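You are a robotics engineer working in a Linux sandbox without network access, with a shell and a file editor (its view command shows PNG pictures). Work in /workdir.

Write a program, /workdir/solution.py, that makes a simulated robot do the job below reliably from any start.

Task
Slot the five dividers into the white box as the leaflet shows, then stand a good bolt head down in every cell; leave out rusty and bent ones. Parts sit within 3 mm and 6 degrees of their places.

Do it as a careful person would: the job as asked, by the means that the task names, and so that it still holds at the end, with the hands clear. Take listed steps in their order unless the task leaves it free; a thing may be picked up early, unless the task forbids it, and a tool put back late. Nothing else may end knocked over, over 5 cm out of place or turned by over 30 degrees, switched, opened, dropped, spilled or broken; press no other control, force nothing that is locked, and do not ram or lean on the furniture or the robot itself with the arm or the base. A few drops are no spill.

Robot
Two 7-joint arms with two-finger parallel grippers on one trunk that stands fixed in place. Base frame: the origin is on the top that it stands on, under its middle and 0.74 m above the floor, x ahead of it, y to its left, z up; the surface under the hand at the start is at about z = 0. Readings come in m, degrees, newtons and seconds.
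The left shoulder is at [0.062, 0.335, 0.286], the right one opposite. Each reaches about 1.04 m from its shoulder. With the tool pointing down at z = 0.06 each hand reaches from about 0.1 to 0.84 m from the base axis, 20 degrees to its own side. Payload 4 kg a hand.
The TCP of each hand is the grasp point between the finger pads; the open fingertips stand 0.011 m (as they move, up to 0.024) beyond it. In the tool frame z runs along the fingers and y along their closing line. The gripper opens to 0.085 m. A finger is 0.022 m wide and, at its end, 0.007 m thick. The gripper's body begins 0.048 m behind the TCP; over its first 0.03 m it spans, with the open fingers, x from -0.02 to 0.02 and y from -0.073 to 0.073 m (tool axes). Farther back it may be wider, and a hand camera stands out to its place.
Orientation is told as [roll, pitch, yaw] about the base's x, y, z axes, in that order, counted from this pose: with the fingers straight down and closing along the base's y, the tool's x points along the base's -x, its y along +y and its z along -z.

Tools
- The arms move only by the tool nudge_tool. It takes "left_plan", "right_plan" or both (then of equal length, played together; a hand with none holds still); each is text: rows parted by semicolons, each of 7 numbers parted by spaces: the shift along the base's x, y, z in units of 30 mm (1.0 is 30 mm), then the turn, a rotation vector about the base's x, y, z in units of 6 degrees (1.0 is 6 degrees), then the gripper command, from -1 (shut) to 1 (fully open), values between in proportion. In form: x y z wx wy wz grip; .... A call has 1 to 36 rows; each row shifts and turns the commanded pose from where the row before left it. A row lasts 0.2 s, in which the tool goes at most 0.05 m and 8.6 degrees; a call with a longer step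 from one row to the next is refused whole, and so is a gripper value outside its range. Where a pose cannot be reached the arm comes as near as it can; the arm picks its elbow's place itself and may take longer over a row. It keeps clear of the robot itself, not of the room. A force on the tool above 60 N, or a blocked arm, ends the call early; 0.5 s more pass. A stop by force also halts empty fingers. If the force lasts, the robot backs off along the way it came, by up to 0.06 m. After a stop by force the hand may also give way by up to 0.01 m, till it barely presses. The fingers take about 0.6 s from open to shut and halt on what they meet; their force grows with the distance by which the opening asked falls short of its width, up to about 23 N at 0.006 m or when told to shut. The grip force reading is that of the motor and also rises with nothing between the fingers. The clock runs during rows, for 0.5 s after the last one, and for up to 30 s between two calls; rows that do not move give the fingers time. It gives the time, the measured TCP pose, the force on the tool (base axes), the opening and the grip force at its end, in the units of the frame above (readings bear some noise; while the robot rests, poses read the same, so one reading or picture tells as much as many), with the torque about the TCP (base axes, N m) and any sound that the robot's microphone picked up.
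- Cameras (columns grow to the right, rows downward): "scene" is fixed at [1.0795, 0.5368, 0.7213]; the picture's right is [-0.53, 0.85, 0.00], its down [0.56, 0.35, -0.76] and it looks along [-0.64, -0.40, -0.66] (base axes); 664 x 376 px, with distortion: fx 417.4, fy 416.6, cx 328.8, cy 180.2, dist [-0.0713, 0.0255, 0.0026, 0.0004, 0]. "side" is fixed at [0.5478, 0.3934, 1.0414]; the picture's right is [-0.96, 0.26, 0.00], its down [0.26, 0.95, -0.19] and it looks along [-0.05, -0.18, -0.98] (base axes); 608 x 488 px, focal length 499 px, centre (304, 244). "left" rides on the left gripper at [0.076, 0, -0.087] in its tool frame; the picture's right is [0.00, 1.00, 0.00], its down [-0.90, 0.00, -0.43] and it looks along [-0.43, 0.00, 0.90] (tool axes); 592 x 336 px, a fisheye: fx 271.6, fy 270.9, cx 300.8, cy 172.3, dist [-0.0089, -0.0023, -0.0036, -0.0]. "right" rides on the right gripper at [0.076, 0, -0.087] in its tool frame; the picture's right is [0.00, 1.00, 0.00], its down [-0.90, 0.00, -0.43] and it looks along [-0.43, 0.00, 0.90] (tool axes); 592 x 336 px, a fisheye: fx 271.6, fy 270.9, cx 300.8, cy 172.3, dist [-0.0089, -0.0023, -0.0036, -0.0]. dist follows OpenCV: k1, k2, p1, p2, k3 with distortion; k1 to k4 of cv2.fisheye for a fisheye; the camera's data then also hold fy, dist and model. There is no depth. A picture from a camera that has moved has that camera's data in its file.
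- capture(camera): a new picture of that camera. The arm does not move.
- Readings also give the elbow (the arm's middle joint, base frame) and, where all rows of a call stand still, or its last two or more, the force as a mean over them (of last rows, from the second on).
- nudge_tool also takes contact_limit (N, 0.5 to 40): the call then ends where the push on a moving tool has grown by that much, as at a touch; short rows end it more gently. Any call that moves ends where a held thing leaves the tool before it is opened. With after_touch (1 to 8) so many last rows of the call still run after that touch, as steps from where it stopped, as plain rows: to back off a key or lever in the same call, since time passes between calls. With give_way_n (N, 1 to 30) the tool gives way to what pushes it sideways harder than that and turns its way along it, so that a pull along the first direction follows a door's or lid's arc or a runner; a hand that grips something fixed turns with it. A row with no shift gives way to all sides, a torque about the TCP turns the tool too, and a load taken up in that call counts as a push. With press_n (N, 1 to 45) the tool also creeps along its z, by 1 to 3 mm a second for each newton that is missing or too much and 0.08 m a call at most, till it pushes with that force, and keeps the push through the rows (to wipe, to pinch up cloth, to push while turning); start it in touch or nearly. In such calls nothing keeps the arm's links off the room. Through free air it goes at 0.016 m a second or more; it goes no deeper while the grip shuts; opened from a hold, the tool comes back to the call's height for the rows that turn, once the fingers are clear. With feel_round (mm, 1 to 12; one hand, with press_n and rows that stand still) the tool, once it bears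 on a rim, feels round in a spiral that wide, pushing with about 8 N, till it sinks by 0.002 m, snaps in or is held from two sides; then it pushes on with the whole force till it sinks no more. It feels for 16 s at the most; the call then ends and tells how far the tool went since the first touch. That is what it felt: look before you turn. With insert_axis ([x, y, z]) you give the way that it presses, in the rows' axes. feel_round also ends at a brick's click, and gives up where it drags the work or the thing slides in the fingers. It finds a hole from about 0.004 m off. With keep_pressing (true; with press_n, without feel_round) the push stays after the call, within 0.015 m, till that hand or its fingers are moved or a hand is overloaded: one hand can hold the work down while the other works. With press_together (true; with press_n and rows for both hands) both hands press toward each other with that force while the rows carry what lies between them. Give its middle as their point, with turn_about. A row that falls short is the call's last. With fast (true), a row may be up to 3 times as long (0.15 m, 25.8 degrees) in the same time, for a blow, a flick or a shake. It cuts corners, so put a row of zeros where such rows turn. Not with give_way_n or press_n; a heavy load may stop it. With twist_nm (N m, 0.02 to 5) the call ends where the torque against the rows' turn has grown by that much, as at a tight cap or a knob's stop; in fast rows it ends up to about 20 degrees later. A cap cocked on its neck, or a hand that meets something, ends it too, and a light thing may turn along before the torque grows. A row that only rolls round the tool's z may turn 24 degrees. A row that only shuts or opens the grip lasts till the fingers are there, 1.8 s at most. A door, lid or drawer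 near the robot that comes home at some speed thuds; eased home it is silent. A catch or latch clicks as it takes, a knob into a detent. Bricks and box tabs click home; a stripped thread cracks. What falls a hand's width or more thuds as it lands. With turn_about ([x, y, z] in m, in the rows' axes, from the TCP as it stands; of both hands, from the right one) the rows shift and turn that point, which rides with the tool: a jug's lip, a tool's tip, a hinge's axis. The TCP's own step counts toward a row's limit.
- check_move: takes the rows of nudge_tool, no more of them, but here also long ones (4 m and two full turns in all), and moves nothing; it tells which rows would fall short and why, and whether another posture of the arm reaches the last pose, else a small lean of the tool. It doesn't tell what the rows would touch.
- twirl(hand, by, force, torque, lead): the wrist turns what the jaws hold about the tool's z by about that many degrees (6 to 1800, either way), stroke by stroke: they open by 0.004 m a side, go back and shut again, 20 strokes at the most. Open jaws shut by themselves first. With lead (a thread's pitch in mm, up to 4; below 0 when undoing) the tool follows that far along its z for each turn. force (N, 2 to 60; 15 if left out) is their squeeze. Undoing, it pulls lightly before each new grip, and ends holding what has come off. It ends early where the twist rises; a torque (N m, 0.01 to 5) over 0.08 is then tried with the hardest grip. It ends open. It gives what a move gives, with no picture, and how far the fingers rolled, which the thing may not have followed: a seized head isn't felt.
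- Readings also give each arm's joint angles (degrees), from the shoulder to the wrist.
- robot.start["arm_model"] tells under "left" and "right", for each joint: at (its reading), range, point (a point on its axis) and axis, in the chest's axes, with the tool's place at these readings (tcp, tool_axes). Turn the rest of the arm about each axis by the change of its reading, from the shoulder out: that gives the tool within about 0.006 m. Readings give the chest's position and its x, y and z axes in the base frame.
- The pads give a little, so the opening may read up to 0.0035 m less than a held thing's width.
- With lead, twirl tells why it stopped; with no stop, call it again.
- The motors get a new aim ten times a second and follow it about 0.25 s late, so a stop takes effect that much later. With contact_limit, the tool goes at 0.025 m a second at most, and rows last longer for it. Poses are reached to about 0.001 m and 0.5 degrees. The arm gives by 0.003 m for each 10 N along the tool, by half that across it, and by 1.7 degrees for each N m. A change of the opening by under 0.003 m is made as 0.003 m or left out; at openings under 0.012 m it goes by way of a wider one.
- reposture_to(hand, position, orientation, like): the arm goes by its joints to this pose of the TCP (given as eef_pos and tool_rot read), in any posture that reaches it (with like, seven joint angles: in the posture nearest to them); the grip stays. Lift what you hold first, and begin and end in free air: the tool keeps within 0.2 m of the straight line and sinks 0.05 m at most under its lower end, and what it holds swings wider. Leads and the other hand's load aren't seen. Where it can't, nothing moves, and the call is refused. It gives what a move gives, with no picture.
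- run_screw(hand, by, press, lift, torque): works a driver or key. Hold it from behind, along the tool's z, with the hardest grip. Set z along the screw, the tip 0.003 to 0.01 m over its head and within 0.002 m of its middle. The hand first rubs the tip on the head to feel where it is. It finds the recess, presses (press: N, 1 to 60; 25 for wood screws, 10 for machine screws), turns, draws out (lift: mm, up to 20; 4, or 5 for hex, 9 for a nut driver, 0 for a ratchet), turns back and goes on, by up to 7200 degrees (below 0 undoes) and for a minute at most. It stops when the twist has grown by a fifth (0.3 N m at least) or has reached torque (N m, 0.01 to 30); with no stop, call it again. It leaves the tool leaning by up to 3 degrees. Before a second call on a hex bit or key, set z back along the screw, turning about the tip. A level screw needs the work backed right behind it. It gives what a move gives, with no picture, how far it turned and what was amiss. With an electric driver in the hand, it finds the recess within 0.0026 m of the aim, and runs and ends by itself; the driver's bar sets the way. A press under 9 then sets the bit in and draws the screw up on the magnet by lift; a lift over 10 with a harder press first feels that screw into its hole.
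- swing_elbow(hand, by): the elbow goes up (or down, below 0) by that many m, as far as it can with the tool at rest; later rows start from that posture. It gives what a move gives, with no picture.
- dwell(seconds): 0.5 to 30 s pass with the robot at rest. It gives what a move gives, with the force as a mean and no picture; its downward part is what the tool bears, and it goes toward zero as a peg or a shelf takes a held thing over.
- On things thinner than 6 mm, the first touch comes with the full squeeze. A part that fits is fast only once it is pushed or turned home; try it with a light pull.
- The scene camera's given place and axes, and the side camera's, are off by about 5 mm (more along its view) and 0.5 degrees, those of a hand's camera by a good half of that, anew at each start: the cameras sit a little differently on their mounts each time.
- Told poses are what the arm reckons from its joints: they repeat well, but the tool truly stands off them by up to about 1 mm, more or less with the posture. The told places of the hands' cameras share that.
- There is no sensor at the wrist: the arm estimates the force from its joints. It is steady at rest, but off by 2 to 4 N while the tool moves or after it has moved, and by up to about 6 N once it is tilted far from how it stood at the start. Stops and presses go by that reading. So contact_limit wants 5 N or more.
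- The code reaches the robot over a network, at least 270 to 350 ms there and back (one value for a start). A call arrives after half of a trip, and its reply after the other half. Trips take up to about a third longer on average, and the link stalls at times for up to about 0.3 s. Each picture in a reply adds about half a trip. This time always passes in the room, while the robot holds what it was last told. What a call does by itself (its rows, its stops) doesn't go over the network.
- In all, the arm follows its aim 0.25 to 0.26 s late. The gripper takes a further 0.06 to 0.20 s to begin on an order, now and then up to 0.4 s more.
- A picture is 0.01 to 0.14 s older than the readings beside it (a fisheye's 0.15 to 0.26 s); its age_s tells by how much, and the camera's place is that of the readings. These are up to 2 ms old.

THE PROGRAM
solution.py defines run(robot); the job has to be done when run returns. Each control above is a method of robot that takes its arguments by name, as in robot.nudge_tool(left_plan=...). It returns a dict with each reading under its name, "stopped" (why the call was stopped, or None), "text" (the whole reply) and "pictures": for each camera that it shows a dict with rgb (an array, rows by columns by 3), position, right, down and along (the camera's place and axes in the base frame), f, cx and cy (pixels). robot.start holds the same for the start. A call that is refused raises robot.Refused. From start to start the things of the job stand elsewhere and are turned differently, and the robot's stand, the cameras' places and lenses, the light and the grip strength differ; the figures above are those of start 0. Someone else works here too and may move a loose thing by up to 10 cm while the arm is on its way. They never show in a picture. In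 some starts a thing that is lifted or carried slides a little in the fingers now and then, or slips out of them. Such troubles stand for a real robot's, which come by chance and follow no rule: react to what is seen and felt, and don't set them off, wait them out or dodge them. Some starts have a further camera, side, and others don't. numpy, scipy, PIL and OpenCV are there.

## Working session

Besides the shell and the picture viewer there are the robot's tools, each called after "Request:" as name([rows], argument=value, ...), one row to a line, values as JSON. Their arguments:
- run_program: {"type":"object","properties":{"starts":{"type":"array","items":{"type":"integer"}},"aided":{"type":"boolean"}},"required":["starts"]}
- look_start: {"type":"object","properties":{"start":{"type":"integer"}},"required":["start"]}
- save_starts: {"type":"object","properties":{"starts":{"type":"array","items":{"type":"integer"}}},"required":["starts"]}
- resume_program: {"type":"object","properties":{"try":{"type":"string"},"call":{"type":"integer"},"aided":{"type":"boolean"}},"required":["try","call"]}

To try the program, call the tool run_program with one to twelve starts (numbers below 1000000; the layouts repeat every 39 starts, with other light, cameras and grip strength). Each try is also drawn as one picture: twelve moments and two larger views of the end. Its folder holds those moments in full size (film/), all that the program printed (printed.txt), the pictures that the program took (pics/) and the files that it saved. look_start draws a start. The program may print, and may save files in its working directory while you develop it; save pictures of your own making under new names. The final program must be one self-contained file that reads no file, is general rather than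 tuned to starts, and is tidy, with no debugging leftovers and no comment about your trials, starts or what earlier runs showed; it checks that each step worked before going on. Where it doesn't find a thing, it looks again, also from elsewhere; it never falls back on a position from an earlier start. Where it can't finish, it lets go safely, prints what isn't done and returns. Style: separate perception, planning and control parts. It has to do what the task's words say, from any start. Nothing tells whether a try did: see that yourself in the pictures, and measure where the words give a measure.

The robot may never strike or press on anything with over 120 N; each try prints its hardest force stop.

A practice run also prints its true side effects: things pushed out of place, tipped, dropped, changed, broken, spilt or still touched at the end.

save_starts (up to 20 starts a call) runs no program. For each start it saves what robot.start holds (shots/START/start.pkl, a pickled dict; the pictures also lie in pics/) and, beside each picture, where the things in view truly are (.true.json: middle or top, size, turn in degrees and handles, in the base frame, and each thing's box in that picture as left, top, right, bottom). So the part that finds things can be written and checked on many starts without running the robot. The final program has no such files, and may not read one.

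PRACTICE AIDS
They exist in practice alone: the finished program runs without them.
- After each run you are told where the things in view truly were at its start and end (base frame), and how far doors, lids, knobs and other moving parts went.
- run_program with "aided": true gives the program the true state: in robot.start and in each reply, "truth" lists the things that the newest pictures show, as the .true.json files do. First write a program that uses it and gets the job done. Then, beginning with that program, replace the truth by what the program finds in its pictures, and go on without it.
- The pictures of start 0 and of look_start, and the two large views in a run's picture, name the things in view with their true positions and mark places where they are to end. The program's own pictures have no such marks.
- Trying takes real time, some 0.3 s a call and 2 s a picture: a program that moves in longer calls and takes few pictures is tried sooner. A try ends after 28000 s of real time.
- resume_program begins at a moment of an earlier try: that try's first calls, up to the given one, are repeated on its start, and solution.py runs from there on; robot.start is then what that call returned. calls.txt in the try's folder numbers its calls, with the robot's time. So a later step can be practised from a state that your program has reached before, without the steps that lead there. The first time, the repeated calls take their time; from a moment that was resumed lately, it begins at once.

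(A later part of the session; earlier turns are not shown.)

```bash
cd /workdir; cat src/p0_head.py src/p1_view.py
```

```text
"""Slot five dividers into a box, then stand a good bolt head down in each of its twelve cells.

Lengths are in metres and angles in radians. The file has four parts: the parts' shapes,
perception, planning and control.
"""
from contextlib import suppress
from dataclasses import dataclass, replace
from functools import cache, cached_property
from itertools import chain, islice, permutations, product

import cv2
import numpy as np
from scipy.ndimage import gaussian_filter1d, map_coordinates, maximum_filter
from scipy.spatial import KDTree
from scipy.spatial.transform import Rotation

deg = np.radians
UP = np.array([0.0, 0.0, 1.0])

# ======================================================================================
# Shapes of the parts and of the hand
# ======================================================================================

RIM_Z = 0.063
RIM_INNER = (0.0675, 0.051)
RIM_OUTER = (0.0705, 0.054)
FLOOR_Z = 0.014
CELL_PITCH = 0.033
CELL_HALF = 0.015

NEST_HALF = (0.090, 0.072)
NEST_Z = 0.010

LEAFLET_GAP = 0.18
LEAFLET_LEAN = deg(29)
LEAFLET_Z = 0.27

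PLATE_Z = 0.012
RACK_HALF = (0.080, 0.095)
RACK_Z = 0.010
RACK_PITCH = 0.036
RAILS_HALF = (0.040, 0.009)
RAILS_Z = 0.0255
TRAY_HALF = (0.118, 0.078)
TRAY_Z = 0.023
POCKET_RADIUS = 0.015
POCKETS = [(0.046 * i, 0.050 * j) for i in range(-2, 3) for j in range(-1, 2)]

DIVIDER_LENGTH = {"long": 0.134, "short": 0.101}
DIVIDER_HEIGHT = 0.048
DIVIDER_THICKNESS = 0.003
CHAMFER = (0.0025, 0.0045)
SLOT_MOUTH = 0.0043
SLOTS = {"long": CELL_PITCH * np.array([-1.0, 0.0, 1.0]), "short": CELL_PITCH * np.array([-0.5, 0.5])}

BOLT_LENGTH = 0.068
SHANK_RADIUS = 0.006
TIP_RADIUS = 0.005
HEAD_HALF = (0.013, 0.006)
HEAD_HEIGHT = 0.008

HOLDER = {"long": "rack", "short": "rack", "bolt": "tray"}
HEIGHT = {"long": DIVIDER_HEIGHT, "short": DIVIDER_HEIGHT, "bolt": BOLT_LENGTH}
THICKNESS = {"long": DIVIDER_THICKNESS, "short": DIVIDER_THICKNESS, "bolt": 2 * SHANK_RADIUS}

FULL_OPENING = 0.085
FINGER_REACH = 0.024
GRIP_DEPTH = 0.015
PINCH_AT = np.array([0.0, 0.0, FINGER_REACH - GRIP_DEPTH / 2])
CAMERA_AT = np.array([0.0763, 0.0, -0.086])
TOOL_DOWN = np.diag([-1.0, 1.0, -1.0])


def rotation(axis, angle):
    """The matrix of a turn about "x", "y" or "z"; a stack of them for an array of angles."""
    angle = np.asarray(angle, float)
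    return Rotation.from_euler(axis, angle.reshape(-1, 1)).as_matrix().reshape(*angle.shape, 3, 3)


def wrap(angle, period=2 * np.pi):
    return (angle + period / 2) % period - period / 2


@dataclass
class Frame:
    """A position and three axes, or a stack of such."""
    origin: np.ndarray
    axes: np.ndarray

    @property
    def yaw(self):
        return np.arctan2(self.axes[1, 0], self.axes[0, 0])

    def directions(self, vectors):
        return np.asarray(vectors) @ np.swapaxes(self.axes, -1, -2)

    def points(self, points):
        return self.directions(points) + (self.origin if self.origin.ndim == 1 else self.origin[:, None])

    def inverse(self):
        return Frame(-np.einsum("...ij,...i->...j", self.axes, self.origin), np.swapaxes(self.axes, -1, -2))

    def __getitem__(self, index):
        return Frame(self.origin[index], self.axes[index])

    def __matmul__(self, other):
        return Frame(self.origin + np.einsum("...ij,...j->...i", self.axes, other.origin), self.axes @ other.axes)


def level(place, z=0.0):
    """The level frame at height z of a place (x, y, yaw)."""
    place = np.asarray(place, float)
    return Frame(place[..., :3] * [1, 1, 0] + z * UP, rotation("z", place[..., 2]))


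def tool_frame(pose):
    """The tool's frame at a pose (x, y, z, roll, pitch, yaw)."""
    return Frame(pose[:3], Rotation.from_euler("xyz", pose[3:]).as_matrix() @ TOOL_DOWN)


def pose_of(tool, near_yaw):
    """The pose of a tool's frame, with the yaw counted so that it comes near `near_yaw`."""
    roll, pitch, yaw = Rotation.from_matrix(tool.axes @ TOOL_DOWN).as_euler("xyz")
    return np.r_[tool.origin, roll, pitch, near_yaw + wrap(yaw - near_yaw)]


@dataclass
class Block:
    """A solid that reaches `half` to either side along its frame's x and y, and `height` down from it."""
    frame: Frame
    half: tuple
    height: float

    @property
    def corners(self):
        return self.frame.points(combinations(*[(-h, h) for h in self.half], (-self.height, 0)))

    @property
    def points(self):
        """Points all through the block, a centimetre apart or closer."""
        spans = [(-h, h) for h in self.half] + [(-self.height, 0)]
        return self.frame.points(combinations(*[np.linspace(a, b, 2 + int((b - a) / 0.01)) for a, b in spans]))

    def distance(self, points):
        """Roughly how far points lie outside the block; below 0 inside it."""
        x, y, z = np.moveaxis(self.frame.inverse().points(points), -1, 0)
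        return np.max([np.abs(x) - self.half[0], np.abs(y) - self.half[1], z, -self.height - z], 0)


@dataclass(eq=False)
class Part:
    """A divider or a bolt. Its frame sits in the middle of its top, z up, x along the divider or the bolt's head."""
    kind: str
    frame: Frame

    @property
    def top(self):
        return self.frame.origin

    @property
    def middle(self):
        return self.frame.points(-HEIGHT[self.kind] / 2 * UP)

    @property
    def blocks(self):
        if self.kind != "bolt":
            return [Block(self.frame, (DIVIDER_LENGTH[self.kind] / 2, DIVIDER_THICKNESS / 2), DIVIDER_HEIGHT)]
        head = self.frame @ level((0, 0, 0), HEAD_HEIGHT - BOLT_LENGTH)
        return [Block(self.frame, (SHANK_RADIUS,) * 2, BOLT_LENGTH), Block(head, HEAD_HALF, HEAD_HEIGHT)]

    @property
    def points(self):
        return np.vstack([block.points for block in self.blocks])

    def distance(self, points):
        return np.min([block.distance(points) for block in self.blocks], 0)


@dataclass(frozen=True)
class Seat:
    """Where a part belongs, in the box's frame."""
    kind: str
    x: float
    y: float
    yaw: float = 0.0

    def goal(self, box):
        return Part(self.kind, level(box) @ level((self.x, self.y, self.yaw), FLOOR_Z + HEIGHT[self.kind]))

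    def __str__(self):
        name = "bolt" if self.kind == "bolt" else self.kind + " divider"
        return f"{name} at ({1000 * self.x:+.0f}, {1000 * self.y:+.0f}) mm from the box's middle"


DIVIDER_SEATS = ([Seat("long", 0.0, j * CELL_PITCH) for j in (-0.5, 0.5)]
                 + [Seat("short", i * CELL_PITCH, 0.0, np.pi / 2) for i in (0, -1, 1)])
BOLT_SEATS = [Seat("bolt", i * CELL_PITCH, j * CELL_PITCH) for i in (-1.5, -0.5, 0.5, 1.5) for j in (-1, 0, 1)]


class Scene:
    """What is known to be on the table: low `plates`, `upright` things, and the robot's own `columns`."""

    def __init__(self, places, parts, shoulders):
        def block(name, half, z, x=0.0, y=0.0):
            return Block(level(places[name]) @ level((x, y, 0), z), half, z)

        self.places, self.parts, self.shoulders = places, parts, shoulders
        self.bases = {"box": block("box", NEST_HALF, NEST_Z), "tray": block("tray", TRAY_HALF, TRAY_Z),
                      "rack": block("rack", RACK_HALF, RACK_Z)}
        self.plates = [block("box", RIM_OUTER, FLOOR_Z), *self.bases.values()]
        self.plates += [block("rack", RAILS_HALF, RAILS_Z, y=RACK_PITCH * j) for j in range(-2, 3)]
        (a, b), wall = RIM_OUTER, (RIM_OUTER[0] - RIM_INNER[0]) / 2
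        self.upright = [block("box", (a, wall), RIM_Z, y=s * (b - wall)) for s in (-1, 1)]
        self.upright += [block("box", (wall, b), RIM_Z, x=s * (a - wall)) for s in (-1, 1)]
        self.upright += [piece for part in parts for piece in part.blocks]
        self.columns = [Block(level((*point[:2], 0), point[2] + 0.07), (0.06, 0.06), point[2] + 0.07)
                        for point in (0.9 * UP, *shoulders)]

    def including(self, *parts):
        return Scene(self.places, [*self.parts, *parts], self.shoulders)

    def under(self, point):
        """The name of the thing that is under a point, or None for the bare table."""
        return next((name for name, base in self.bases.items() if base.distance(point * [1, 1, 0]) < 1e-6), None)

    def room(self, points):
        """How far each point is from the table, from everything on it, and from the space to
        either side of the row of rack, box and tray in which the leaflet may lean."""
        z = points[..., 2]
        room = np.minimum(z, np.maximum(LEAFLET_GAP + np.tan(LEAFLET_LEAN) * z - self.aside(points), z - LEAFLET_Z))
        for block in self.plates + self.upright + self.columns:
            room = np.minimum(room, block.distance(points))
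        return room

    def aside(self, points):
        """How far each point is from the middle line of the row."""
        return np.abs(level(self.places["box"]).inverse().points(points)[..., 1])

    def is_remote(self, points):
        """Whether each point is too far from the row, or too near the robot, for a part to have fallen there."""
        far = np.all([base.distance(points * [1, 1, 0]) > 0.09 for base in self.bases.values()], 0)
        return far | np.any([column.distance(points) < 0.01 for column in self.columns], 0)

    @cached_property
    def relief(self):
        """Two maps of the height of everything, a millimetre a pixel: one errs on the low, one on the high side."""
        def paint(points):
            corners = np.rint(1000 * (points[:, :2] - self.places["box"][:2]) + 500).astype(np.int32)
            cv2.fillConvexPoly(heights, cv2.convexHull(corners), float(points[:, 2].max()))

        heights, tray = np.zeros((1000, 1000), np.float32), level(self.places["tray"], PLATE_Z)
        ring = POCKET_RADIUS * rotation("z", deg(np.arange(0, 360, 20)))[..., 0]
        for points in ([block.corners for block in self.plates] + [tray.points(ring + [x, y, 0]) for x, y in POCKETS]
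                       + [block.corners for block in self.upright]):
            paint(points)
        return np.stack([cv2.erode(heights, np.ones((3, 3))), cv2.dilate(heights, np.ones((5, 5)))])

    def ground(self, points):
        """The least and the greatest height of what is under each point."""
        index = np.clip(np.rint(1000 * (points[..., :2] - self.places["box"][:2]) + 500).astype(np.int32), 0, 999)
        return self.relief[:, index[..., 1], index[..., 0]]


def combinations(*choices):
    """Every way to take one value from each list, one way a row."""
    return np.stack(np.meshgrid(*choices, indexing="ij"), -1).reshape(-1, len(choices)).astype(float)


# ======================================================================================
# Perception: pictures
# ======================================================================================

@dataclass
class Calibration:
    """A camera's error on its mount in its own axes (shift, turn), and the gains that take out its colour cast."""
    mount: tuple = (0.0,) * 6
    gains: tuple = (1.0,) * 3


class View:
    """One picture and its camera. `tool` and `opening` tell of the hand that the camera rides on, if it does."""

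    def __init__(self, picture, calibration=None, tool=None, opening=FULL_OPENING):
        calibration = calibration or Calibration()
        self.rgb = picture["rgb"] * np.array(calibration.gains, np.float32)
        self.overexposed = picture["rgb"].max(2) > 240
        self.focal = np.array([picture["f"], picture.get("fy", picture["f"])])
        self.centre = np.array([picture["cx"], picture["cy"]])
        self.fisheye = picture.get("model") == "fisheye"
        self.dist = np.array(picture.get("dist", np.zeros(5)), float)
        self.told_position = np.array(picture["position"], float) if tool is None else tool.points(CAMERA_AT)
        u, _, vt = np.linalg.svd(np.array([picture[k] for k in ("right", "down", "along")], float).T)
        self.told_axes = u @ vt
        self.tool, self.opening = tool, opening
        self.remount(calibration.mount)
        red, green, blue = np.moveaxis(self.rgb, 2, 0)
        self.channels = {
            "blue": blue,
            "log blue": 100 * np.log(blue + 20),
            "log warm": 100 * np.log((red + green) / 2 + 20),
            "steel": blue - 0.55 * red,
        }
        self.clear = self._clear_pixels()

    def remount(self, mount):
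        self.position = self.told_position + self.told_axes @ mount[:3]
        self.axes = self.told_axes @ Rotation.from_rotvec(mount[3:]).as_matrix()

    def project(self, points):
        q = (np.asarray(points, float) - self.position) @ self.axes
        x, y, z, k = q[..., 0], q[..., 1], q[..., 2], self.dist
        if self.fisheye:
            r = np.hypot(x, y) + 1e-12
            t = np.minimum(np.arctan2(r, z), 1.5)
            gain = t * np.polyval([k[3], k[2], k[1], k[0], 1.0], t * t) / r
            u, v = x * gain, y * gain
        else:
            x, y = (np.clip(a / np.maximum(z, 1e-6), -1.5, 1.5) for a in (x, y))
            r2 = x * x + y * y
            gain = np.polyval([k[4], k[1], k[0], 1.0], r2)
            u = x * gain + 2 * k[2] * x * y + k[3] * (r2 + 2 * x * x)
            v = y * gain + 2 * k[3] * x * y + k[2] * (r2 + 2 * y * y)
        return np.stack([u, v], -1) * self.focal + self.centre

    def silhouette(self, bodies, margin=0):
        """Mask of the pixels that convex bodies, each given by its corners, cover."""
        mask = np.zeros(self.rgb.shape[:2], np.uint8)
        for body in bodies:
            hull = cv2.convexHull(np.round(self.project(body) * 16).astype(np.int32))
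            cv2.fillConvexPoly(mask, hull, 1, shift=4)
        if margin:
            mask = cv2.dilate(mask, cv2.getStructuringElement(cv2.MORPH_ELLIPSE, (2 * margin + 1,) * 2))
        return mask > 0

    def _clear_pixels(self):
        """Pixels that show the room: neither the black round a fisheye's disc nor the own fingers."""
        rows, cols = self.rgb.shape[:2]
        clear = np.zeros((rows, cols), bool)
        clear[2:-2, 2:-2] = True
        if self.fisheye:
            v, u = np.mgrid[:rows, :cols]
            clear &= np.hypot(u - self.centre[0], v - self.centre[1]) < 0.485 * cols
        if self.tool is not None:
            clear &= ~self.silhouette([self.tool.points(body) for body in hand_bodies(self.opening)], 3)
        return clear

    def sample(self, image, pixels):
        return map_coordinates(image, [pixels[..., 1], pixels[..., 0]], order=1, cval=0.0, output=float)

    def sees(self, points, clear=None):
        clear = self.clear if clear is None else clear
        return self.sample(clear.astype(np.float32), self.project(points)) > 0.99

    def colours(self, points):
        pixels = self.project(points)
        return np.stack([self.sample(self.rgb[..., c], pixels) for c in range(3)], -1)

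    def from_above(self, image, grid, z):
        """The image as it would look from straight above if all of it lay at height z."""
        pixels = self.project(np.dstack([grid, np.full(grid.shape[:2], z)])).astype(np.float32)
        return cv2.remap(image.astype(np.float32), pixels[..., 0], pixels[..., 1], cv2.INTER_LINEAR)


def fingertip_reach(opening):
    """How far the fingertips stand beyond the TCP; they swing back as they open."""
    link = 0.0571
    return FINGER_REACH - link + np.sqrt(link ** 2 - (opening / 2 - 0.005) ** 2)


def hand_bodies(opening):
    """Convex pieces that cover the fingers and the palm, in the tool frame."""
    tip, gap = fingertip_reach(opening), opening / 2
    bodies = [combinations((-0.02, 0.022), (-0.04, 0.04), (-0.07, -0.056))]
    for side in (-1, 1):
        end = combinations((-0.011, 0.011), (side * gap, side * (gap + 0.008)), (tip,))
        root = combinations((-0.011, 0.011), (side * gap, side * (gap + 0.016)), (tip - 0.038, tip - 0.02))
        knuckle = combinations((-0.019, 0.019), (side * (gap + 0.002), side * (gap + 0.033)), (tip - 0.038,))
        palm = combinations((-0.019, 0.019), (side * 0.004, side * 0.075), (-0.07,))
        bodies += [np.vstack([end, root]), np.vstack([knuckle, palm])]
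    return bodies


# ======================================================================================
# Perception: finding outlines
# ======================================================================================

@dataclass
class Edges:
    """Points on a thing's edges: along which way each edge runs, and to which side it is brighter."""
    points: np.ndarray
    along: np.ndarray
    bright: np.ndarray
    channel: str

    def at(self, frame):
        return Edges(frame.points(self.points), frame.directions(self.along), frame.directions(self.bright),
                     self.channel)


def joined(pieces):
    return Edges(*(np.vstack([getattr(p, name) for p in pieces]) for name in ("points", "along", "bright")),
                 pieces[0].channel)


def line(start, end, bright, channel, step):
    start, end = np.array(start, float), np.array(end, float)
    length = np.linalg.norm(end - start)
    count = max(1, round(length / step))
    share = (np.arange(count)[:, None] + 0.5) / count
    ones = np.ones((count, 1))
    return Edges(start + share * (end - start), ones * (end - start) / length, ones * bright, channel)


def rectangle(half, z, outward, channel, step, inset=0.0):
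    """`outward` is 1 if the outside is the brighter side, -1 if the inside is."""
    (a, b), (ai, bi) = half, (half[0] - inset, half[1] - inset)
    sides = [line((-ai, s * b, z), (ai, s * b, z), (0, s * outward, 0), channel, step) for s in (-1, 1)]
    sides += [line((s * a, -bi, z), (s * a, bi, z), (s * outward, 0, 0), channel, step) for s in (-1, 1)]
    return joined(sides)


def circle(x, y, z, radius, outward, channel, count):
    angle = 2 * np.pi * np.arange(count) / count
    radial = np.stack([np.cos(angle), np.sin(angle), 0 * angle], 1)
    return Edges([x, y, z] + radius * radial, np.cross(UP, radial), outward * radial, channel)


def ground_grid(centre, half, step):
    xs, ys = (c + np.arange(-round(h / step), round(h / step) + 1) * step for c, h in zip(centre, half))
    return np.dstack(np.meshgrid(xs, ys))


DIRECTIONS = 24
CROSS = cv2.getStructuringElement(cv2.MORPH_CROSS, (3, 3))


def edge_maps(view, grid, z, channel):
    """For each of DIRECTIONS ways, how clearly the plane at height z grows brighter that way (0..1)."""
    image = view.from_above(cv2.GaussianBlur(view.channels[channel], (0, 0), 0.6), grid, z)
    seen = cv2.erode(view.from_above(view.clear, grid, z), np.ones((3, 3))) > 0.99
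    gx, gy = (cv2.Sobel(image, cv2.CV_32F, dx, 1 - dx) / 4 for dx in (1, 0))
    size = np.hypot(gx, gy) + 1e-3
    weight = seen * size ** 2 / (size ** 2 + 18 ** 2)
    maps = []
    for angle in 2 * np.pi * np.arange(DIRECTIONS) / DIRECTIONS:
        cosine = np.maximum((gx * np.cos(angle) + gy * np.sin(angle)) / size, 0)
        maps.append(cv2.dilate((weight * cosine ** 8).astype(np.float32), CROSS))
    return maps


def match_outline(view, outline, centre, half, step, yaws):
    """How well a list of level Edges fits at each yaw and at each place of a grid (0..1)."""
    pad = int(max(np.linalg.norm(e.points[:, :2], axis=1).max() for e in outline) / step) + 2
    grid = ground_grid(centre, np.add(half, pad * step), step)
    rows, cols = grid.shape[0] - 2 * pad, grid.shape[1] - 2 * pad
    score = np.zeros((len(yaws), rows, cols), np.float32)
    for edges in outline:
        maps = edge_maps(view, grid, edges.points[0, 2], edges.channel)
        for layer, yaw in zip(score, yaws):
            turned = edges.at(level((0, 0, yaw)))
            ways = np.arctan2(turned.bright[:, 1], turned.bright[:, 0]) * DIRECTIONS / (2 * np.pi)
            total = np.zeros_like(layer)
            for (i, j), way in zip(np.round(turned.points[:, :2] / step).astype(int) + pad, ways):
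                total += maps[round(way) % DIRECTIONS][j:j + rows, i:i + cols]
            layer += total / (len(ways) * len(outline))
    return score, grid[pad:-pad, pad:-pad]


def rough_outline(name):
    """A coarse outline of the box, the rack or the tray; all three look the same after half a turn."""
    if name == "box":
        return [rectangle(np.subtract(RIM_INNER, 0.001), RIM_Z, 1, "log blue", 0.014, 0.004),
                rectangle(np.add(RIM_OUTER, 0.001), RIM_Z, -1, "log blue", 0.014, 0.004)]
    if name == "rack":
        top, reach = PLATE_Z + DIVIDER_HEIGHT, DIVIDER_LENGTH["short"] / 2
        sides = [line((-reach, y + s * 0.0025, top), (reach, y + s * 0.0025, top), (0, -s, 0), "log warm", 0.025)
                 for y in RACK_PITCH * np.arange(-2, 3) for s in (-1, 1)]
        return [rectangle(RACK_HALF, RACK_Z / 2, 1, "log warm", 0.016), joined(sides)]
    tips = [circle(x, y, PLATE_Z + BOLT_LENGTH, SHANK_RADIUS, -1, "log blue", 4) for x, y in POCKETS]
    return [rectangle(TRAY_HALF, TRAY_Z / 2, 1, "log warm", 0.016), joined(tips)]


def find_roughly(name, views, centre, half, step, taken=()):
    """The best place (x, y, yaw) for a thing, away from the `taken` places, and how well it fits there."""
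    yaws = deg(np.arange(0, 180, 3))
    slack = 2 * round(0.007 / step) + 1
    votes, best = 0.0, 0.0
    for view in views:
        score, grid = match_outline(view, rough_outline(name), centre, half, step, yaws)
        loose = maximum_filter(score, (3, slack, slack), mode=("wrap", "nearest", "nearest"))
        votes = votes + loose ** 4 + 0.3 * score ** 4
        best = np.maximum(best, loose)
    for other in taken:
        votes[:, np.linalg.norm(grid - other[:2], axis=2) < 0.145] = 0
    k, j, i = np.unravel_index(votes.argmax(), votes.shape)
    return np.array([*grid[j, i], yaws[k]]), float(best[k, j, i])
```

```bash
cd /workdir; cat src/p5_arm.py; sed -n 1,240p src/p6_job.py
```

```text
# ======================================================================================
# Control: one arm
# ======================================================================================

class Trouble(Exception):
    """A step did not work."""


class Arm:
    """Moves one hand through poses (x, y, z, roll, pitch, yaw) and takes its pictures."""

    def __init__(self, robot, name):
        self.robot, self.name = robot, name
        model = robot.start["arm_model"][name]
        self.reach = Reach(np.add(robot.start["chest position"], model["point"][1]))
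        self.sense = np.sign(model["axis"][0][2])
        self.reading = robot.start
        self.aim = self.pose
        self.opening = FULL_OPENING
        self.calibration = None

    @property
    def pose(self):
        return np.r_[self.reading[self.name + "_eef_pos"], deg(self.reading[self.name + "_tool_rot"])]

    @property
    def width(self):
        return self.reading[self.name + "_grip_width"]

    @property
    def holds_something(self):
        return self.opening == 0 and self.width > 0.0012

    def holds(self, width):
        return self.opening == 0 and -0.0016 - 0.04 * width < self.width - width < 0.0018

    def view_of(self, picture):
        return View(picture, self.calibration, tool_frame(self.pose), self.width)

    def look(self):
        return self.view_of(self.robot.capture(camera=self.name)["pictures"][self.name])

    def _row(self, start, end):
        spin = Rotation.from_matrix(tool_frame(end).axes @ tool_frame(start).axes.T).as_rotvec(degrees=True)
        numbers = [*(end[:3] - start[:3]) / 0.03, *spin / 6, 2 * self.opening / FULL_OPENING - 1]
        return " ".join(f"{n:.4f}" for n in numbers)

    def _send(self, rows, **options):
        for first in range(0, len(rows), 36):
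            plan = {self.name + "_plan": ";".join(rows[first:first + 36])}
            self.reading = self.robot.nudge_tool(**plan, **options)
            if self.reading["stopped"]:
                break
        return self.reading["stopped"]

    def _rebase(self):
        """Take the measured pose as the one that the next rows start from."""
        self.aim = self.aim - self.miss(self.aim)

    def miss(self, target):
        difference = target - self.pose
        return np.r_[difference[:3], wrap(difference[3:])]

    def move(self, *targets, step=0.04, rest=1, opening=None, **options):
        """Go through the targets. Gives why the arm stopped early, or None."""
        if opening is not None:
            self.opening = opening
        poses = [self.aim]
        for target in targets:
            poses += glide(poses[-1], np.array(target, float), step)
        poses += [poses[-1]] * rest
        stopped = self._send([self._row(a, b) for a, b in zip(poses, poses[1:])], **options)
        self.aim = poses[-1]
        miss = self.miss(self.aim)
        if stopped or np.linalg.norm(miss[:3]) > 0.004 or np.abs(miss[3:]).max() > deg(2):
            self.aim = min(poses, key=lambda pose: np.linalg.norm(self.miss(pose) * [1, 1, 1, 0.1, 0.1, 0.1]))
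            self._rebase()
        return stopped

    def is_at(self, target):
        return (np.abs(self.miss(target)) < [0.01, 0.01, 0.015] + [deg(5)] * 3).all()

    def go(self, *targets, roughly=False, **options):
        """A move through free air, which nothing should stop."""
        held = self.holds_something
        stopped = self.move(*targets, **options)
        if stopped or not (roughly or self.is_at(targets[-1])):
            raise Trouble(stopped or "the arm falls short of its aim")
        if held and not self.holds_something:
            raise Trouble("the part has left the fingers")

    def feel(self, target):
        """Go slowly toward the target until something is in the way. Gives the distance that is left."""
        way = (target - self.aim)[:3]
        self.move(target, step=0.01, contact_limit=10)
        return self.miss(target)[:3] @ way / np.linalg.norm(way)

    def settle(self):
        """Take out what friction leaves between the aim and the measured pose."""
        for _ in range(3):
            miss = self.miss(self.aim)
            if np.linalg.norm(miss[:2]) < 0.0006 and np.abs(miss[3:]).max() < deg(0.45):
                return
            stopped = self._send([self._row(self.aim - 0.7 * miss, self.aim), self._row(self.aim, self.aim)])
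            if stopped:
                self._rebase()
                raise Trouble(stopped)

    def grip(self, opening):
        self.opening = opening
        if self._send([self._row(self.aim, self.aim)] * 2):
            self._rebase()

    def pinch(self, pose, width):
        """From close by, feel the way to the pose and shut the fingers on something this wide."""
        opening = self.opening
        self.settle()
        if self.feel(pose) > 0.003:
            raise Trouble("the fingers met something on their way to the part")
        self.grip(0)
        if not self.holds(width):
            self.grip(opening)
            raise Trouble("the fingers did not close on the part")

    def rise(self, z):
        """Straight up to the height z, if the hand is lower."""
        if self.aim[2] < z:
            self.move(raised(self.aim, z - self.aim[2]), step=0.02, rest=0)

    def park(self):
        """Up and away to the resting pose; by the joints if the straight way is barred or leaves the elbow askew."""
        self.move(*self.reach.way(self.aim, raised(self.aim, HIGH_Z - self.aim[2]), self.reach.rest()))
        askew = abs(self.reading[self.name + "_elbow"][1] - self.reach.shoulder[1]) > 0.05
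        if askew or not self.is_at(self.reach.rest()):
            self.unfold()

    def withdraw(self):
        """Back along the fingers, and on to the resting pose."""
        self.move(*self.reach.way(self.aim, backed(self.aim, 2 * APPROACH)), rest=0)
        self.park()

    def unfold(self):
        """Go to the resting pose with the elbow up and the wrist in the middle of its range."""
        self.rise(HIGH_Z)
        rest = self.reach.rest()
        like = [self.sense * np.degrees(self.reach.bearing(rest)), 10, 0, 85, 0, 85, 0]
        with suppress(self.robot.Refused):
            self.reading = self.robot.reposture_to(hand=self.name, position=rest[:3].tolist(),
                                                   orientation=np.degrees(wrap(rest[3:])).tolist(), like=like)
            self.aim = rest
            self._rebase()


# ======================================================================================
# Control: looking round the workplace
# ======================================================================================

WORKTOP = ((0.5, 0.0), (0.4, 0.45))
FITS = {"box": fit_box, "rack": fit_rack, "tray": fit_tray}
LEAST_SHARES = {"box": (0.6, 0.6), "rack": (0.5, 0.35), "tray": (0.5, 0.18)}
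LEAST_MERITS = {"long": (0.13, 0.2), "short": (0.13, 0.2), "bolt": (0.3, 0.5)}
SURVEY_HEIGHT = {"box": 0.2, "rack": 0.19, "tray": 0.25}
CLEAR_Z = 0.135


class Workplace:
    """Knows where the box, the rack and the tray stand. One arm at a time works over them."""

    def __init__(self, robot):
        self.robot = robot
        self.arms = [Arm(robot, name) for name in ("left", "right")]
        self.reaches = [arm.reach for arm in self.arms]
        self.arm = None
        self.places = {}
        self.first_places = {}
        self.bad_pockets = set(range(len(POCKETS)))
        self.rejects = []
        self.searches = 0

    def arm_with(self, reach):
        return self.arms[self.reaches.index(reach)]

    @property
    def other_arm(self):
        return self.arms[self.arm is self.arms[0]]

    def middle(self, name):
        return np.r_[self.places[name][:2], RIM_Z]

    def get_ready(self):
        pictures = self.robot.start["pictures"]
        views = [View(pictures["scene"])] + [arm.view_of(pictures[arm.name]) for arm in self.arms]
        for name in ("box", "tray", "rack"):
            self.places[name] = find_roughly(name, views, *WORKTOP, 0.003, list(self.places.values()))[0]
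        for arm in self.arms:
            arm.unfold()

    def come_in(self):
        """From the resting pose to above the box, high over whatever stands beside the row."""
        reach, box = self.arm.reach, self.middle("box")
        self.arm.move(reach.nearest(np.r_[box[:2], HIGH_Z, 0, 0, reach.easy_yaw(box)]), rest=0)

    def use(self, arm):
        if arm is not self.arm:
            if self.arm:
                self.arm.park()
            self.arm = arm
            self.come_in()
        if arm.calibration is None:
            self.calibrate()

    def use_best(self, poses_for):
        """Go on with the arm that best reaches the poses `poses_for(arm)`."""
        def shortfall(arm):
            return max(0, *(-arm.reach.margin(pose) for pose in poses_for(arm))) + 0.015 * (arm is not self.arm)
        self.use(min(self.arms, key=shortfall))

    def look_from(self, pose):
        opening = 0.0 if self.arm.holds_something else FULL_OPENING
        self.arm.go(self.arm.reach.nearest(pose), roughly=True, rest=2, opening=opening)
        return self.arm.look()

    def viewpoints(self, arm, point, yaw, height):
        """Two viewpoints, a quarter turn apart."""
        yaws = [arm.reach.easy_yaw(point, yaw + turn) for turn in (0, np.pi / 2)]
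        return [viewpoint(point, y, height, deg(18)) for y in sorted(yaws, key=lambda y: abs(y - arm.aim[5]))]

    def look_round(self, point, yaw, height):
        return [self.look_from(pose) for pose in self.viewpoints(self.arm, point, yaw, height)]

    def search(self, name):
        """Look for a thing all over the worktop again, with the fixed camera and from high above."""
        print(f"Looking again for the {name}.")
        last = self.places[name]
        views = self.look_round(self.middle(name), last[2], 0.4)
        views.append(View(self.robot.capture(camera="scene")["pictures"]["scene"]))
        others = [self.places[other] for other in self.first_places if other != name]
        place = find_roughly(name, views, *WORKTOP, 0.003, others)[0]
        self.places[name] = np.r_[place[:2], last[2] + wrap(place[2] - last[2], np.pi)]

    def accept(self, name, fit):
        if np.less((fit.share, fit.weakest), LEAST_SHARES[name]).any():
            return False
        self.places[name] = fit.values[:3]
        self.first_places.setdefault(name, self.places[name])
        return True

    def calibrate(self):
        for _ in range(3):
            box = self.middle("box")
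            views = [self.look_from(viewpoint(box, self.arm.reach.easy_yaw(box) + deg(turn), height))
                     for turn, height in ((-110, 0.18), (-40, 0.25), (40, 0.16), (110, 0.2))]
            fit, calibration = calibrate_camera(views, self.places["box"])
            if self.accept("box", fit):
                self.arm.calibration = calibration
                return
            self.search("box")
        raise Trouble("the box is not to be found")

    def measure(self, name):
        """Find a thing's exact place, wherever it has gone. Gives the views that show it."""
        for _ in range(3):
            views = self.look_round(self.middle(name), self.places[name][2], SURVEY_HEIGHT[name])
            if self.accept(name, FITS[name](views, self.places[name])):
                return views
            self.search(name)
        raise Trouble(f"the {name} is not to be found")

    def look_at_box(self, pose):
        """A picture from `pose()`, which follows the box, that shows the box where it is thought to be."""
        for _ in range(3):
            self.arm.go(self.arm.reach.nearest(pose()), rest=2)
            view = self.arm.look()
            if self.accept("box", fit_box([view], self.places["box"], (6, 3, 2))):
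                return view
            self.measure("box")
        raise Trouble("the box does not stay where it is")

    def visit(self, name):
        """Measure a thing with the arm that best gets to it."""
        self.use_best(lambda arm: self.viewpoints(arm, self.middle(name), self.places[name][2], 0.2))
        return self.measure(name)

    def survey(self, holder):
        """The dividers in the rack, or the good bolts in the tray."""
        views = self.visit(holder)
        if holder == "rack":
            return find_racked_dividers(views, self.places["rack"])
        verdicts = []
        for bolt in pocket_places(self.places["tray"]):
            if len(views_of_tip(views, bolt)) < 2:
                views += self.look_round(bolt.top, bolt.frame.yaw + np.pi / 4, 0.2)
            seen = views_of_tip(views, bolt)
            verdicts.append(judge_bolt(seen, bolt) if seen else (bolt, False))
        good = {k for k, (_, good) in enumerate(verdicts) if good}
        if len(self.bad_pockets) > len(POCKETS) - len(BOLT_SEATS):
            self.bad_pockets -= good
        self.rejects = [verdicts[k][0] for k in self.bad_pockets]
        return [verdicts[k][0] for k in good - self.bad_pockets]

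    def look_all_round(self, point, height):
        """Four views of a point from above the row, each time from somewhat other sides."""
        def poses_for(arm):
            easy = arm.reach.easy_yaw(target)
            turns = np.clip(np.sort(wrap(box.yaw + sides - easy)), -deg(160), deg(160))
            return [viewpoint(target, easy + turn, height, deg(33)) for turn in turns]

        box = level(self.places["box"])
        target = box.points(np.clip(box.inverse().points(point), (-1, -0.08, RIM_Z), (1, 0.08, RIM_Z)))
        sides = deg([45, 135, 225, 315]) + deg(20) * np.sin(self.searches)
        self.searches += 1
        self.use_best(poses_for)
        return [self.look_from(pose) for pose in poses_for(self.arm)]

    def find_fallen(self, kind, scene, names):
        """Yields what looks like a loose part on or near the named things, also from close by; the likeliest first."""
        areas = [(self.look_all_round(self.middle(name), 0.25), self.middle(name)) for name in names]
        for _ in range(4):
            hint, merit = max((find_stray(views, kind, scene, centre, 0.2, 0.001) for views, centre in areas),
                              key=lambda found: found[1])
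            if merit < LEAST_MERITS[kind][0]:
                return
            stray, merit = find_stray(self.look_all_round(hint.middle, 0.18), kind, scene, hint.middle, 0.08, 0.0007)
            if merit > LEAST_MERITS[kind][1]:
                yield stray
            scene = scene.including(stray if merit > LEAST_MERITS[kind][1] else hint)

    def drift(self, name):
        """How far a thing has got from where it was first measured."""
        return (self.places[name] - self.first_places[name]) * [1, 1, 0]

    def inspect(self, seat):
        """The part that is in a seat, or None if it shows neither from the one side nor from the other."""
        def pose():
            goal = seat.goal(self.places["box"])
            yaw = self.arm.reach.easy_yaw(goal.top, goal.frame.yaw + np.pi / 2)
            yaw += turn * np.sign(self.arm.reach.easy_yaw(goal.top) - yaw)
            return viewpoint(goal.top, yaw, *((0.14, deg(8)) if seat.kind == "bolt" else (0.16, deg(26))))

        find = find_seated_bolt if seat.kind == "bolt" else find_seated_divider
        for turn in (0.0, np.pi / 2 if seat.kind == "bolt" else np.pi / 6):
            part = find(self.look_at_box(pose), seat.goal(self.places["box"]))
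            if part:
                return part
        return None


# ======================================================================================
# Control: the job
# ======================================================================================

GRIP_OPENING = {"long": 0.025, "short": 0.025, "bolt": 0.03}
RELEASE_OPENING = {"long": 0.014, "short": 0.014, "bolt": 0.022}
WELL_SEATED = (0.0022, deg(4))
LONGEST_SLIDE = 0.038
MOST_TRIES = 4
MOST_FAILURES = 12


class Job:
    """`filled` are the seats seen to be right; `doubtful` ones have to be looked at before anything else.
    `way_back` is the pose in which the part in hand is set down if it can't go to its seat."""

    def __init__(self, robot):
        self.work = Workplace(robot)
        self.stock = {}
        self.tried = []
        self.filled = set()
        self.doubtful = []
        self.searched = False
        self.way_back = None

    @property
    def arm(self):
        return self.work.arm

    def goal(self, seat):
        return seat.goal(self.work.places["box"])

    def do(self):
        self.work.get_ready()
        for kind in ("long", "short", "bolt"):
            seats = [seat for seat in DIVIDER_SEATS + BOLT_SEATS if seat.kind == kind]
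            if not self.fill_all(seats):
                self.doubtful += seats
                self.fill_all(seats)

    def fill_all(self, seats):
        """Gives whether all went smoothly; if not, a part may have been knocked since it was looked at."""
        failures, smooth = 0, True
        while (empty := [seat for seat in seats if seat not in self.filled]) or self.doubtful:
            try:
                if self.doubtful:
```

```bash
cd /workdir; sed -n 240,480p src/p6_job.py; cat dev/dbg.py; cat dev/build.sh
```

```text
                if self.doubtful:
                    self.check(self.doubtful[0])
                else:
                    self.fill_next(empty)
            except Trouble as trouble:
                print("Trouble:", trouble)
                failures, smooth = failures + 1, False
                if failures == MOST_FAILURES:
                    raise
                self.stock.clear()
                self.searched = False
                self.let_go()
                self.work.come_in()
            if any(seat in self.filled for seat in empty):
                failures = 0
        return smooth

    def tries(self, part):
        return sum(np.linalg.norm(part.middle - middle) < 0.01 for middle in self.tried)

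    def worth_trying(self, part):
        return self.tries(part) < MOST_TRIES

    def parts(self, kind):
        """The parts of a kind that stand in their holder, but for those that could not be taken from it."""
        def usable():
            return [part for part in self.stock.get(HOLDER[kind], []) if part.kind == kind and self.worth_trying(part)]

        if not usable():
            self.stock[HOLDER[kind]] = self.work.survey(HOLDER[kind])
        return usable()

    def fill_next(self, seats):
        kind = seats[0].kind
        parts = self.parts(kind)
        if len(parts) < len(seats) and not (parts and self.searched):
            self.searched = True
            if not self.recover(seats, len(seats) - len(parts)):
                self.doubtful += seats
                if not parts:
                    self.tried.clear()
                    raise Trouble(f"no part is left for the {seats[0]}")
            return
        goals = {self.goal(seat): seat for seat in seats}
        reach, part, goal, grasp = plan_transfer(self.work.reaches, self.arm.reach, parts, list(goals))
        self.work.use(self.work.arm_with(reach))
        self.stock[HOLDER[kind]].remove(part)
        self.tried.append(part.middle)
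        self.take(self.approach(part, grasp), grasp)
        self.put(goals[goal], grasp)

    def check(self, seat):
        """Look at a seat, and set its part again while that sits badly."""
        self.filled.discard(seat)
        for _ in range(4):
            part = self.work.inspect(seat)
            self.doubtful.remove(seat)
            if part is None:
                return
            if np.less_equal(misfit(part, self.goal(seat)), WELL_SEATED).all():
                self.filled.add(seat)
                return
            print(f"The {seat} sits badly; setting it again.")
            grasp = self.arm.reach.best_grasp(part)[0]
            self.arm.go(raised(self.arm.reach.hold(part, grasp)[0], 0.04), opening=RELEASE_OPENING[seat.kind])
            self.take(part, grasp)
            self.put(seat, grasp)
        raise Trouble(f"the {seat} does not stay in its place")

    def approach(self, part, grasp):
        """Hover over a part in its holder and see where exactly it is."""
        pose = self.arm.reach.hold(part, grasp)[0]
        self.arm.go(raised(pose, 0.04 if part.kind == "bolt" else 0.075), rest=2, opening=GRIP_OPENING[part.kind])
        view = self.arm.look()
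        if part.kind == "bolt":
            found = find_pocketed_bolt(view, part, self.stock["tray"])
        else:
            found = find_racked_divider(view, part)
        if not found:
            raise Trouble(f"a part is no longer where it was in the {HOLDER[part.kind]}")
        return found

    def take(self, part, grasp):
        pose = holding_pose(part, grasp, self.arm.aim[5])
        self.way_back = raised(pose, -0.001)
        self.arm.go(raised(pose, 0.02))
        self.arm.pinch(pose, THICKNESS[part.kind])
        self.arm.go(raised(pose, 0.02), raised(pose, carry_lift(part)), step=0.02, rest=0)

    def hover(self, seat, grasp):
        """The pose that holds a part over its seat."""
        return raised(self.arm.reach.hold(self.goal(seat), grasp)[0], carry_lift(self.goal(seat)))

    def put(self, seat, grasp):
        self.doubtful.append(seat)
        for shift in (0.0, 0.003, -0.003):
            view = self.work.look_at_box(lambda: self.hover(seat, grasp))
            held = grasp @ level((0, 0, find_twist(view, grasp)) if seat.kind == "bolt" else (shift, 0, 0))
            if self.lower(seat.kind, holding_pose(self.goal(seat), held, self.arm.aim[5])) < LONGEST_SLIDE:
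                self.arm.grip(RELEASE_OPENING[seat.kind])
                self.arm.rise(CLEAR_Z)
                return
            print(f"The {seat} caught on its way in.")
            self.arm.rise(self.hover(seat, grasp)[2])
        raise Trouble(f"the {seat} does not go in")

    def lower(self, kind, pose):
        """Bring the held part straight down until it stands on something. Gives the height that is left."""
        self.arm.go(raised(pose, HEIGHT[kind] + 0.009), step=0.02)
        self.arm.settle()
        left = self.arm.feel(raised(pose, -0.001))
        if not self.arm.holds(THICKNESS[kind]):
            raise Trouble("the part has left the fingers")
        return left

    def scene(self):
        bolts = self.stock.get("tray", pocket_places(self.work.places["tray"])) + self.work.rejects
        parts = self.stock.get("rack", []) + bolts + [self.goal(seat) for seat in self.filled]
        return Scene(self.work.places, parts, [reach.shoulder for reach in self.work.reaches])

    def recover(self, seats, missing):
        """Look for the `missing` number of parts and deal with one of them; gives whether that was possible.
        While others of the kind stand in their holder, only one that has fallen on the box is urgent."""
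        kind = seats[0].kind
        can_wait = missing < len(seats)
        names = ["box"] if can_wait and kind == "bolt" else ["tray", "box", "rack"]
        for name in names:
            self.work.visit(name)
        fallen = self.work.find_fallen(kind, self.scene(), names[::-1])
        likeliest = list(islice(fallen, missing))
        for stray in chain(likeliest, fallen):
            scene = self.scene().including(*(other for other in likeliest if other is not stray))
            if self.worth_trying(stray) and (self.landed(stray, seats) or self.rescue(stray, scene, seats[0])):
                return True
            if can_wait and scene.under(stray.middle) != "box":
                missing -= 1
                if not missing:
                    return True
            elif self.worth_trying(stray):
                self.shove(stray, scene)
        return False

    def landed(self, stray, seats):
        """Whether a fallen part stands in one of the seats, which is then to be checked."""
        for seat in seats:
            if not self.tries(stray) and misfit(stray, self.goal(seat))[0] < CELL_HALF and self.work.inspect(seat):
                self.tried.append(stray.middle)
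                self.doubtful.append(seat)
                return True
        return False

    def rescue(self, stray, scene, seat):
        """Bring a fallen part to a seat; gives False if no hand gets to it."""
        plan = plan_rescue(stray, scene, self.work.reaches, self.goal(seat))
        if plan is None:
            return False
        print("Picking up a fallen part for the", seat)
        self.tried.append(stray.middle)
        self.lift(stray, plan, scene)
        seated = self.arm.reach.hold(self.goal(seat), plan.grasp)[0]
        self.way_back = set_down(scene, self.arm.reach, seated, THICKNESS[seat.kind], self.goal(seat))
        self.arm.go(*self.arm.reach.swing(self.arm.aim, self.hover(seat, plan.grasp)), rest=0)
        self.put(seat, plan.grasp)
        return True

    def shove(self, stray, scene):
        """Push a fallen part to another place, if there is a way; it then has to be looked for anew."""
        base = scene.under(stray.middle)
        plan = plan_shove(stray, scene, self.work.reaches, base and self.work.drift(base))
        if plan is None:
            return
        reach, start, end = plan
        self.tried.append(stray.middle)
        self.work.use(self.work.arm_with(reach))
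        self.arm.go(*reach.swing(self.arm.aim, raised(backed(start, APPROACH), 0.05), backed(start, APPROACH)),
                    backed(start, 0.02), opening=0.0)
        if self.arm.feel(start) < 0.003:
            self.arm.feel(end)
        raise Trouble("no hand got to a fallen part, so it was pushed along")

    def lift(self, stray, rescue, scene):
        """Get a fallen part into the grasp that was planned."""
        arm = self.work.arm_with(rescue.reach)
        if rescue.meeting and None in [arm.calibration for arm in self.work.arms]:
            self.work.use(next(arm for arm in self.work.arms if arm.calibration is None))
        self.work.use(arm)
        self.way_back = set_down(scene, arm.reach, rescue.pick, rescue.width, stray)
        near = backed(rescue.pick, APPROACH)
        arm.go(*arm.reach.swing(arm.aim, raised(near, 0.09), near), backed(rescue.pick, 0.025),
               opening=rescue.width + FINGER_PLAY)
        arm.pinch(rescue.pick, rescue.width)
        arm.go(raised(rescue.pick, 0.02), raised(rescue.pick, MEETING_Z - stray.middle[2]), step=0.02, rest=0)
        if not rescue.grasp:
            raise Trouble("the fallen part cannot be turned upright from where it lay")
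        if rescue.meeting:
            self.hand_over(stray.kind, rescue)

    def hand_over(self, kind, rescue):
        giver, taker = self.arm, self.work.other_arm
        offer, take = rescue.meeting
        giver.go(*giver.reach.swing(giver.aim, offer))
        far = backed(take, 2.5 * APPROACH)
        try:
            taker.go(*taker.reach.way(taker.aim, upright(far, HIGH_Z), far, backed(take, 0.025)), opening=TAKER_OPENING)
            taker.pinch(take, THICKNESS[kind])
        except Trouble:
            taker.withdraw()
            raise
        self.work.arm = taker
        giver.grip(rescue.width + FINGER_PLAY)
        giver.withdraw()

    def let_go(self):
        """Set down what the hand still holds, and take the hand away."""
        if self.arm.holds_something:
            self.arm.rise(MEETING_Z)
            self.arm.move(*self.arm.reach.swing(self.arm.aim, raised(self.way_back, 0.1)))
            self.arm.feel(self.way_back)
            self.arm.grip(min(self.arm.width + FINGER_PLAY, FULL_OPENING))
        self.arm.withdraw()

    def finish(self):
        if self.arm:
            self.let_go()
        for seat in DIVIDER_SEATS + BOLT_SEATS:
            if seat not in self.filled:
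                print("Not done:", seat)
        if len(self.filled) == len(DIVIDER_SEATS + BOLT_SEATS):
            print("All five dividers and twelve bolts are in place.")


def run(robot):
    job = Job(robot)
    try:
        job.do()
    except (Trouble, robot.Refused) as trouble:
        print("Giving up:", trouble)
    job.finish()


# ---- development only
import pickle as _pickle, time as _time, traceback as _tb
_LOG = open('log.txt', 'w'); _EV = []; _T = {}
np.set_printoptions(suppress=True, linewidth=220, precision=2)
_MM = np.array([1e3, 1e3, 1e3, 57.3, 57.3, 57.3])
def _n(): return len(_T['tap'].log) - 1
def _say(*a): print(f'[{_n()}]', *[round(x, 4) if isinstance(x, float) else x for x in a], file=_LOG, flush=True)
_print = print
def print(*a, **k):
    if k: _print(*a, **k)
    else: _say('PRINT', *a)
class _Tap:
    def __init__(s, robot):
        s._r = robot; s.start = robot.start; s.log = [('start', {}, robot.start)]
    def __getattr__(s, n):
        f = getattr(s._r, n)
        if not callable(f) or n == 'Refused': return f
        def call(**k):
            out = f(**k); s.log.append((n, k, out))
            if out.get('stopped') or (n == 'nudge_tool' and 'left the tool' in out['text']):
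                h = 'left' if 'left_plan' in k else 'right'
                _say('STOP', str(out['stopped'])[:70], np.round(out[h + '_eef_pos'], 4).tolist(), out[h + '_wrist_force'], out[h + '_grip_width'], 't', out['clock'])
            elif n == 'nudge_tool' and 'short' in out['text'].lower().replace('short divider', ''): j = out['text'].lower().replace('short divider', '             ').find('short'); _say('SHORT', out['text'][max(j - 70, 0):j + 40].replace(chr(10), ' '))
            snd = [x for x in out if 'sound' in x and out[x]]
            if snd: _say('SOUND', [out[x] for x in snd])
            return out
        return call
def _rel(a, b):
    if a is None: return None
    r = b.frame.inverse() @ a.frame; r = r @ level((0, 0, wrap(r.yaw, np.pi) - r.yaw))
    return np.r_[r.origin, Rotation.from_matrix(r.axes).as_rotvec()] * _MM
def _plain(x):
    if isinstance(x, View): return ('view', x._call, x._mount)
    if isinstance(x, Part): return ('part', x.kind, x.frame.origin, x.frame.axes)
    if isinstance(x, Frame): return ('frame', x.origin, x.axes)
    if isinstance(x, Calibration): return np.r_[x.mount, x.gains]
    if isinstance(x, Scene): return ('scene', x._args[0], _plain(x._args[1]), x._args[2])
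    if isinstance(x, Reach): return ('reach', x.shoulder)
    if isinstance(x, Rescue): return None
    if isinstance(x, Fit): return ('fit', x.values, x.shares, x.counts)
    if isinstance(x, (list, tuple)): return [_plain(y) for y in x]
    return x
_vi = View.__init__
def _view_init(s, picture, cal=None, *a, **k):
    _vi(s, picture, cal, *a, **k); s._call = _n(); s._mount = cal and np.r_[cal.mount, cal.gains]
View.__init__ = _view_init
def _watch(name, show):
    f = globals()[name]
    def g(*a, **k):
        out = f(*a, **k); _EV.append((name, _n(), _plain(a), _plain(out))); _say(' ', name, *show(out, *a)); return out
    globals()[name] = g
_watch('find_twist', lambda o, *a: [round(o * 57.3, 1)])
_watch('find_pocketed_bolt', lambda o, v, b, *a: [_rel(o, b)])
_watch('find_racked_divider', lambda o, v, b: [_rel(o, b)])
_watch('find_seated_bolt', lambda o, v, b: [_rel(o, b)])
_watch('find_seated_divider', lambda o, v, b: [_rel(o, b)])
_watch('find_racked_dividers', lambda o, *a: [[p.kind for p in o]])
_watch('find_roughly', lambda o, n, *a: [n, o[0].round(4).tolist(), o[1]])
_watch('calibrate_camera', lambda o, *a: [o[0].values[3:] * _MM, o[0].shares, np.array(o[1].gains)])
def _method(cls, name, show, before=False):
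    f = getattr(cls, name)
    def g(s, *a, **k):
        if before: _say(name, *show(s, None, *a))
        out = f(s, *a, **k)
        if not before: _say(' ', name, *show(s, out, *a))
        return out
    setattr(cls, name, g)
_method(Workplace, 'accept', lambda s, o, n, fit: [n, o, fit.values[:3].round(4).tolist(), fit.shares, fit.counts])
_method(Workplace, 'survey', lambda s, o, n: [n, s.arm.name, len(o)])
_method(Arm, 'feel', lambda s, o, t: [s.miss(t) * _MM, s.reading[s.name + '_wrist_force'], s.width])
_watch('plan_transfer', lambda o, *a: ['======', 'left' if o[0].shoulder[1] > 0 else 'right', o[2].top.round(3).tolist(), 'pitch', round(np.degrees(np.arccos(min(1, -o[3].axes[2, 2])))), o[1].top.round(3).tolist()])
_si = Scene.__init__
def _scene_init(s, places, parts, shoulders):
    _si(s, places, parts, shoulders); s._args = (dict(places), parts, shoulders)
Scene.__init__ = _scene_init
def _truth(p):
    things = [t for _, _, r in _T['tap'].log[-8:] for t in r.get('truth', [])]
    if not things: return ''
    t = min(things, key=lambda t: np.linalg.norm(np.array(t['centre']) - p))
    return f"TRUE {t['name']} {t['centre']} yaw {t['yaw']} tilt {t['tilt']}"
def _desc(p): return [(p.middle * 1e3).round(), 'tilt', round(np.degrees(np.arccos(np.clip(p.frame.axes[2, 2], -1, 1))))]
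_watch('find_stray', lambda o, v, k, sc, c, h, st: [k, h, 'merit', round(o[1], 2), *_desc(o[0]), _truth(o[0].middle)])
_watch('plan_rescue', lambda o, *a: [None] if o is None else ['left' if o.reach.shoulder[1] > 0 else 'right', o.pick * _MM, o.width, 'grasp' if o.grasp else 'LIFT ONLY', o.meeting and (np.array(o.meeting) * _MM).round().tolist()])
_watch('plan_shove', lambda o, *a: [o and (np.array(o[1:]) * _MM).round().tolist()])
_method(Arm, 'pinch', lambda s, o, *a: [s.name, s.width, s.reading[s.name + '_wrist_force'], s.miss(s.aim) * _MM])
_method(Job, 'hand_over', lambda s, o, *a: ['done', s.arm.width])
_run = run
def run(robot):
    tap = _T['tap'] = _Tap(robot)
    try:
        _run(tap)
    except Exception:
        _say(_tb.format_exc()); raise
    finally:
        _pickle.dump(tap.log, open('log.pkl', 'wb')); _pickle.dump(_EV, open('ev.pkl', 'wb'))
#!/bin/bash
cd /workdir/src; cat p[0-9]*.py > ../dev/sol.py
```

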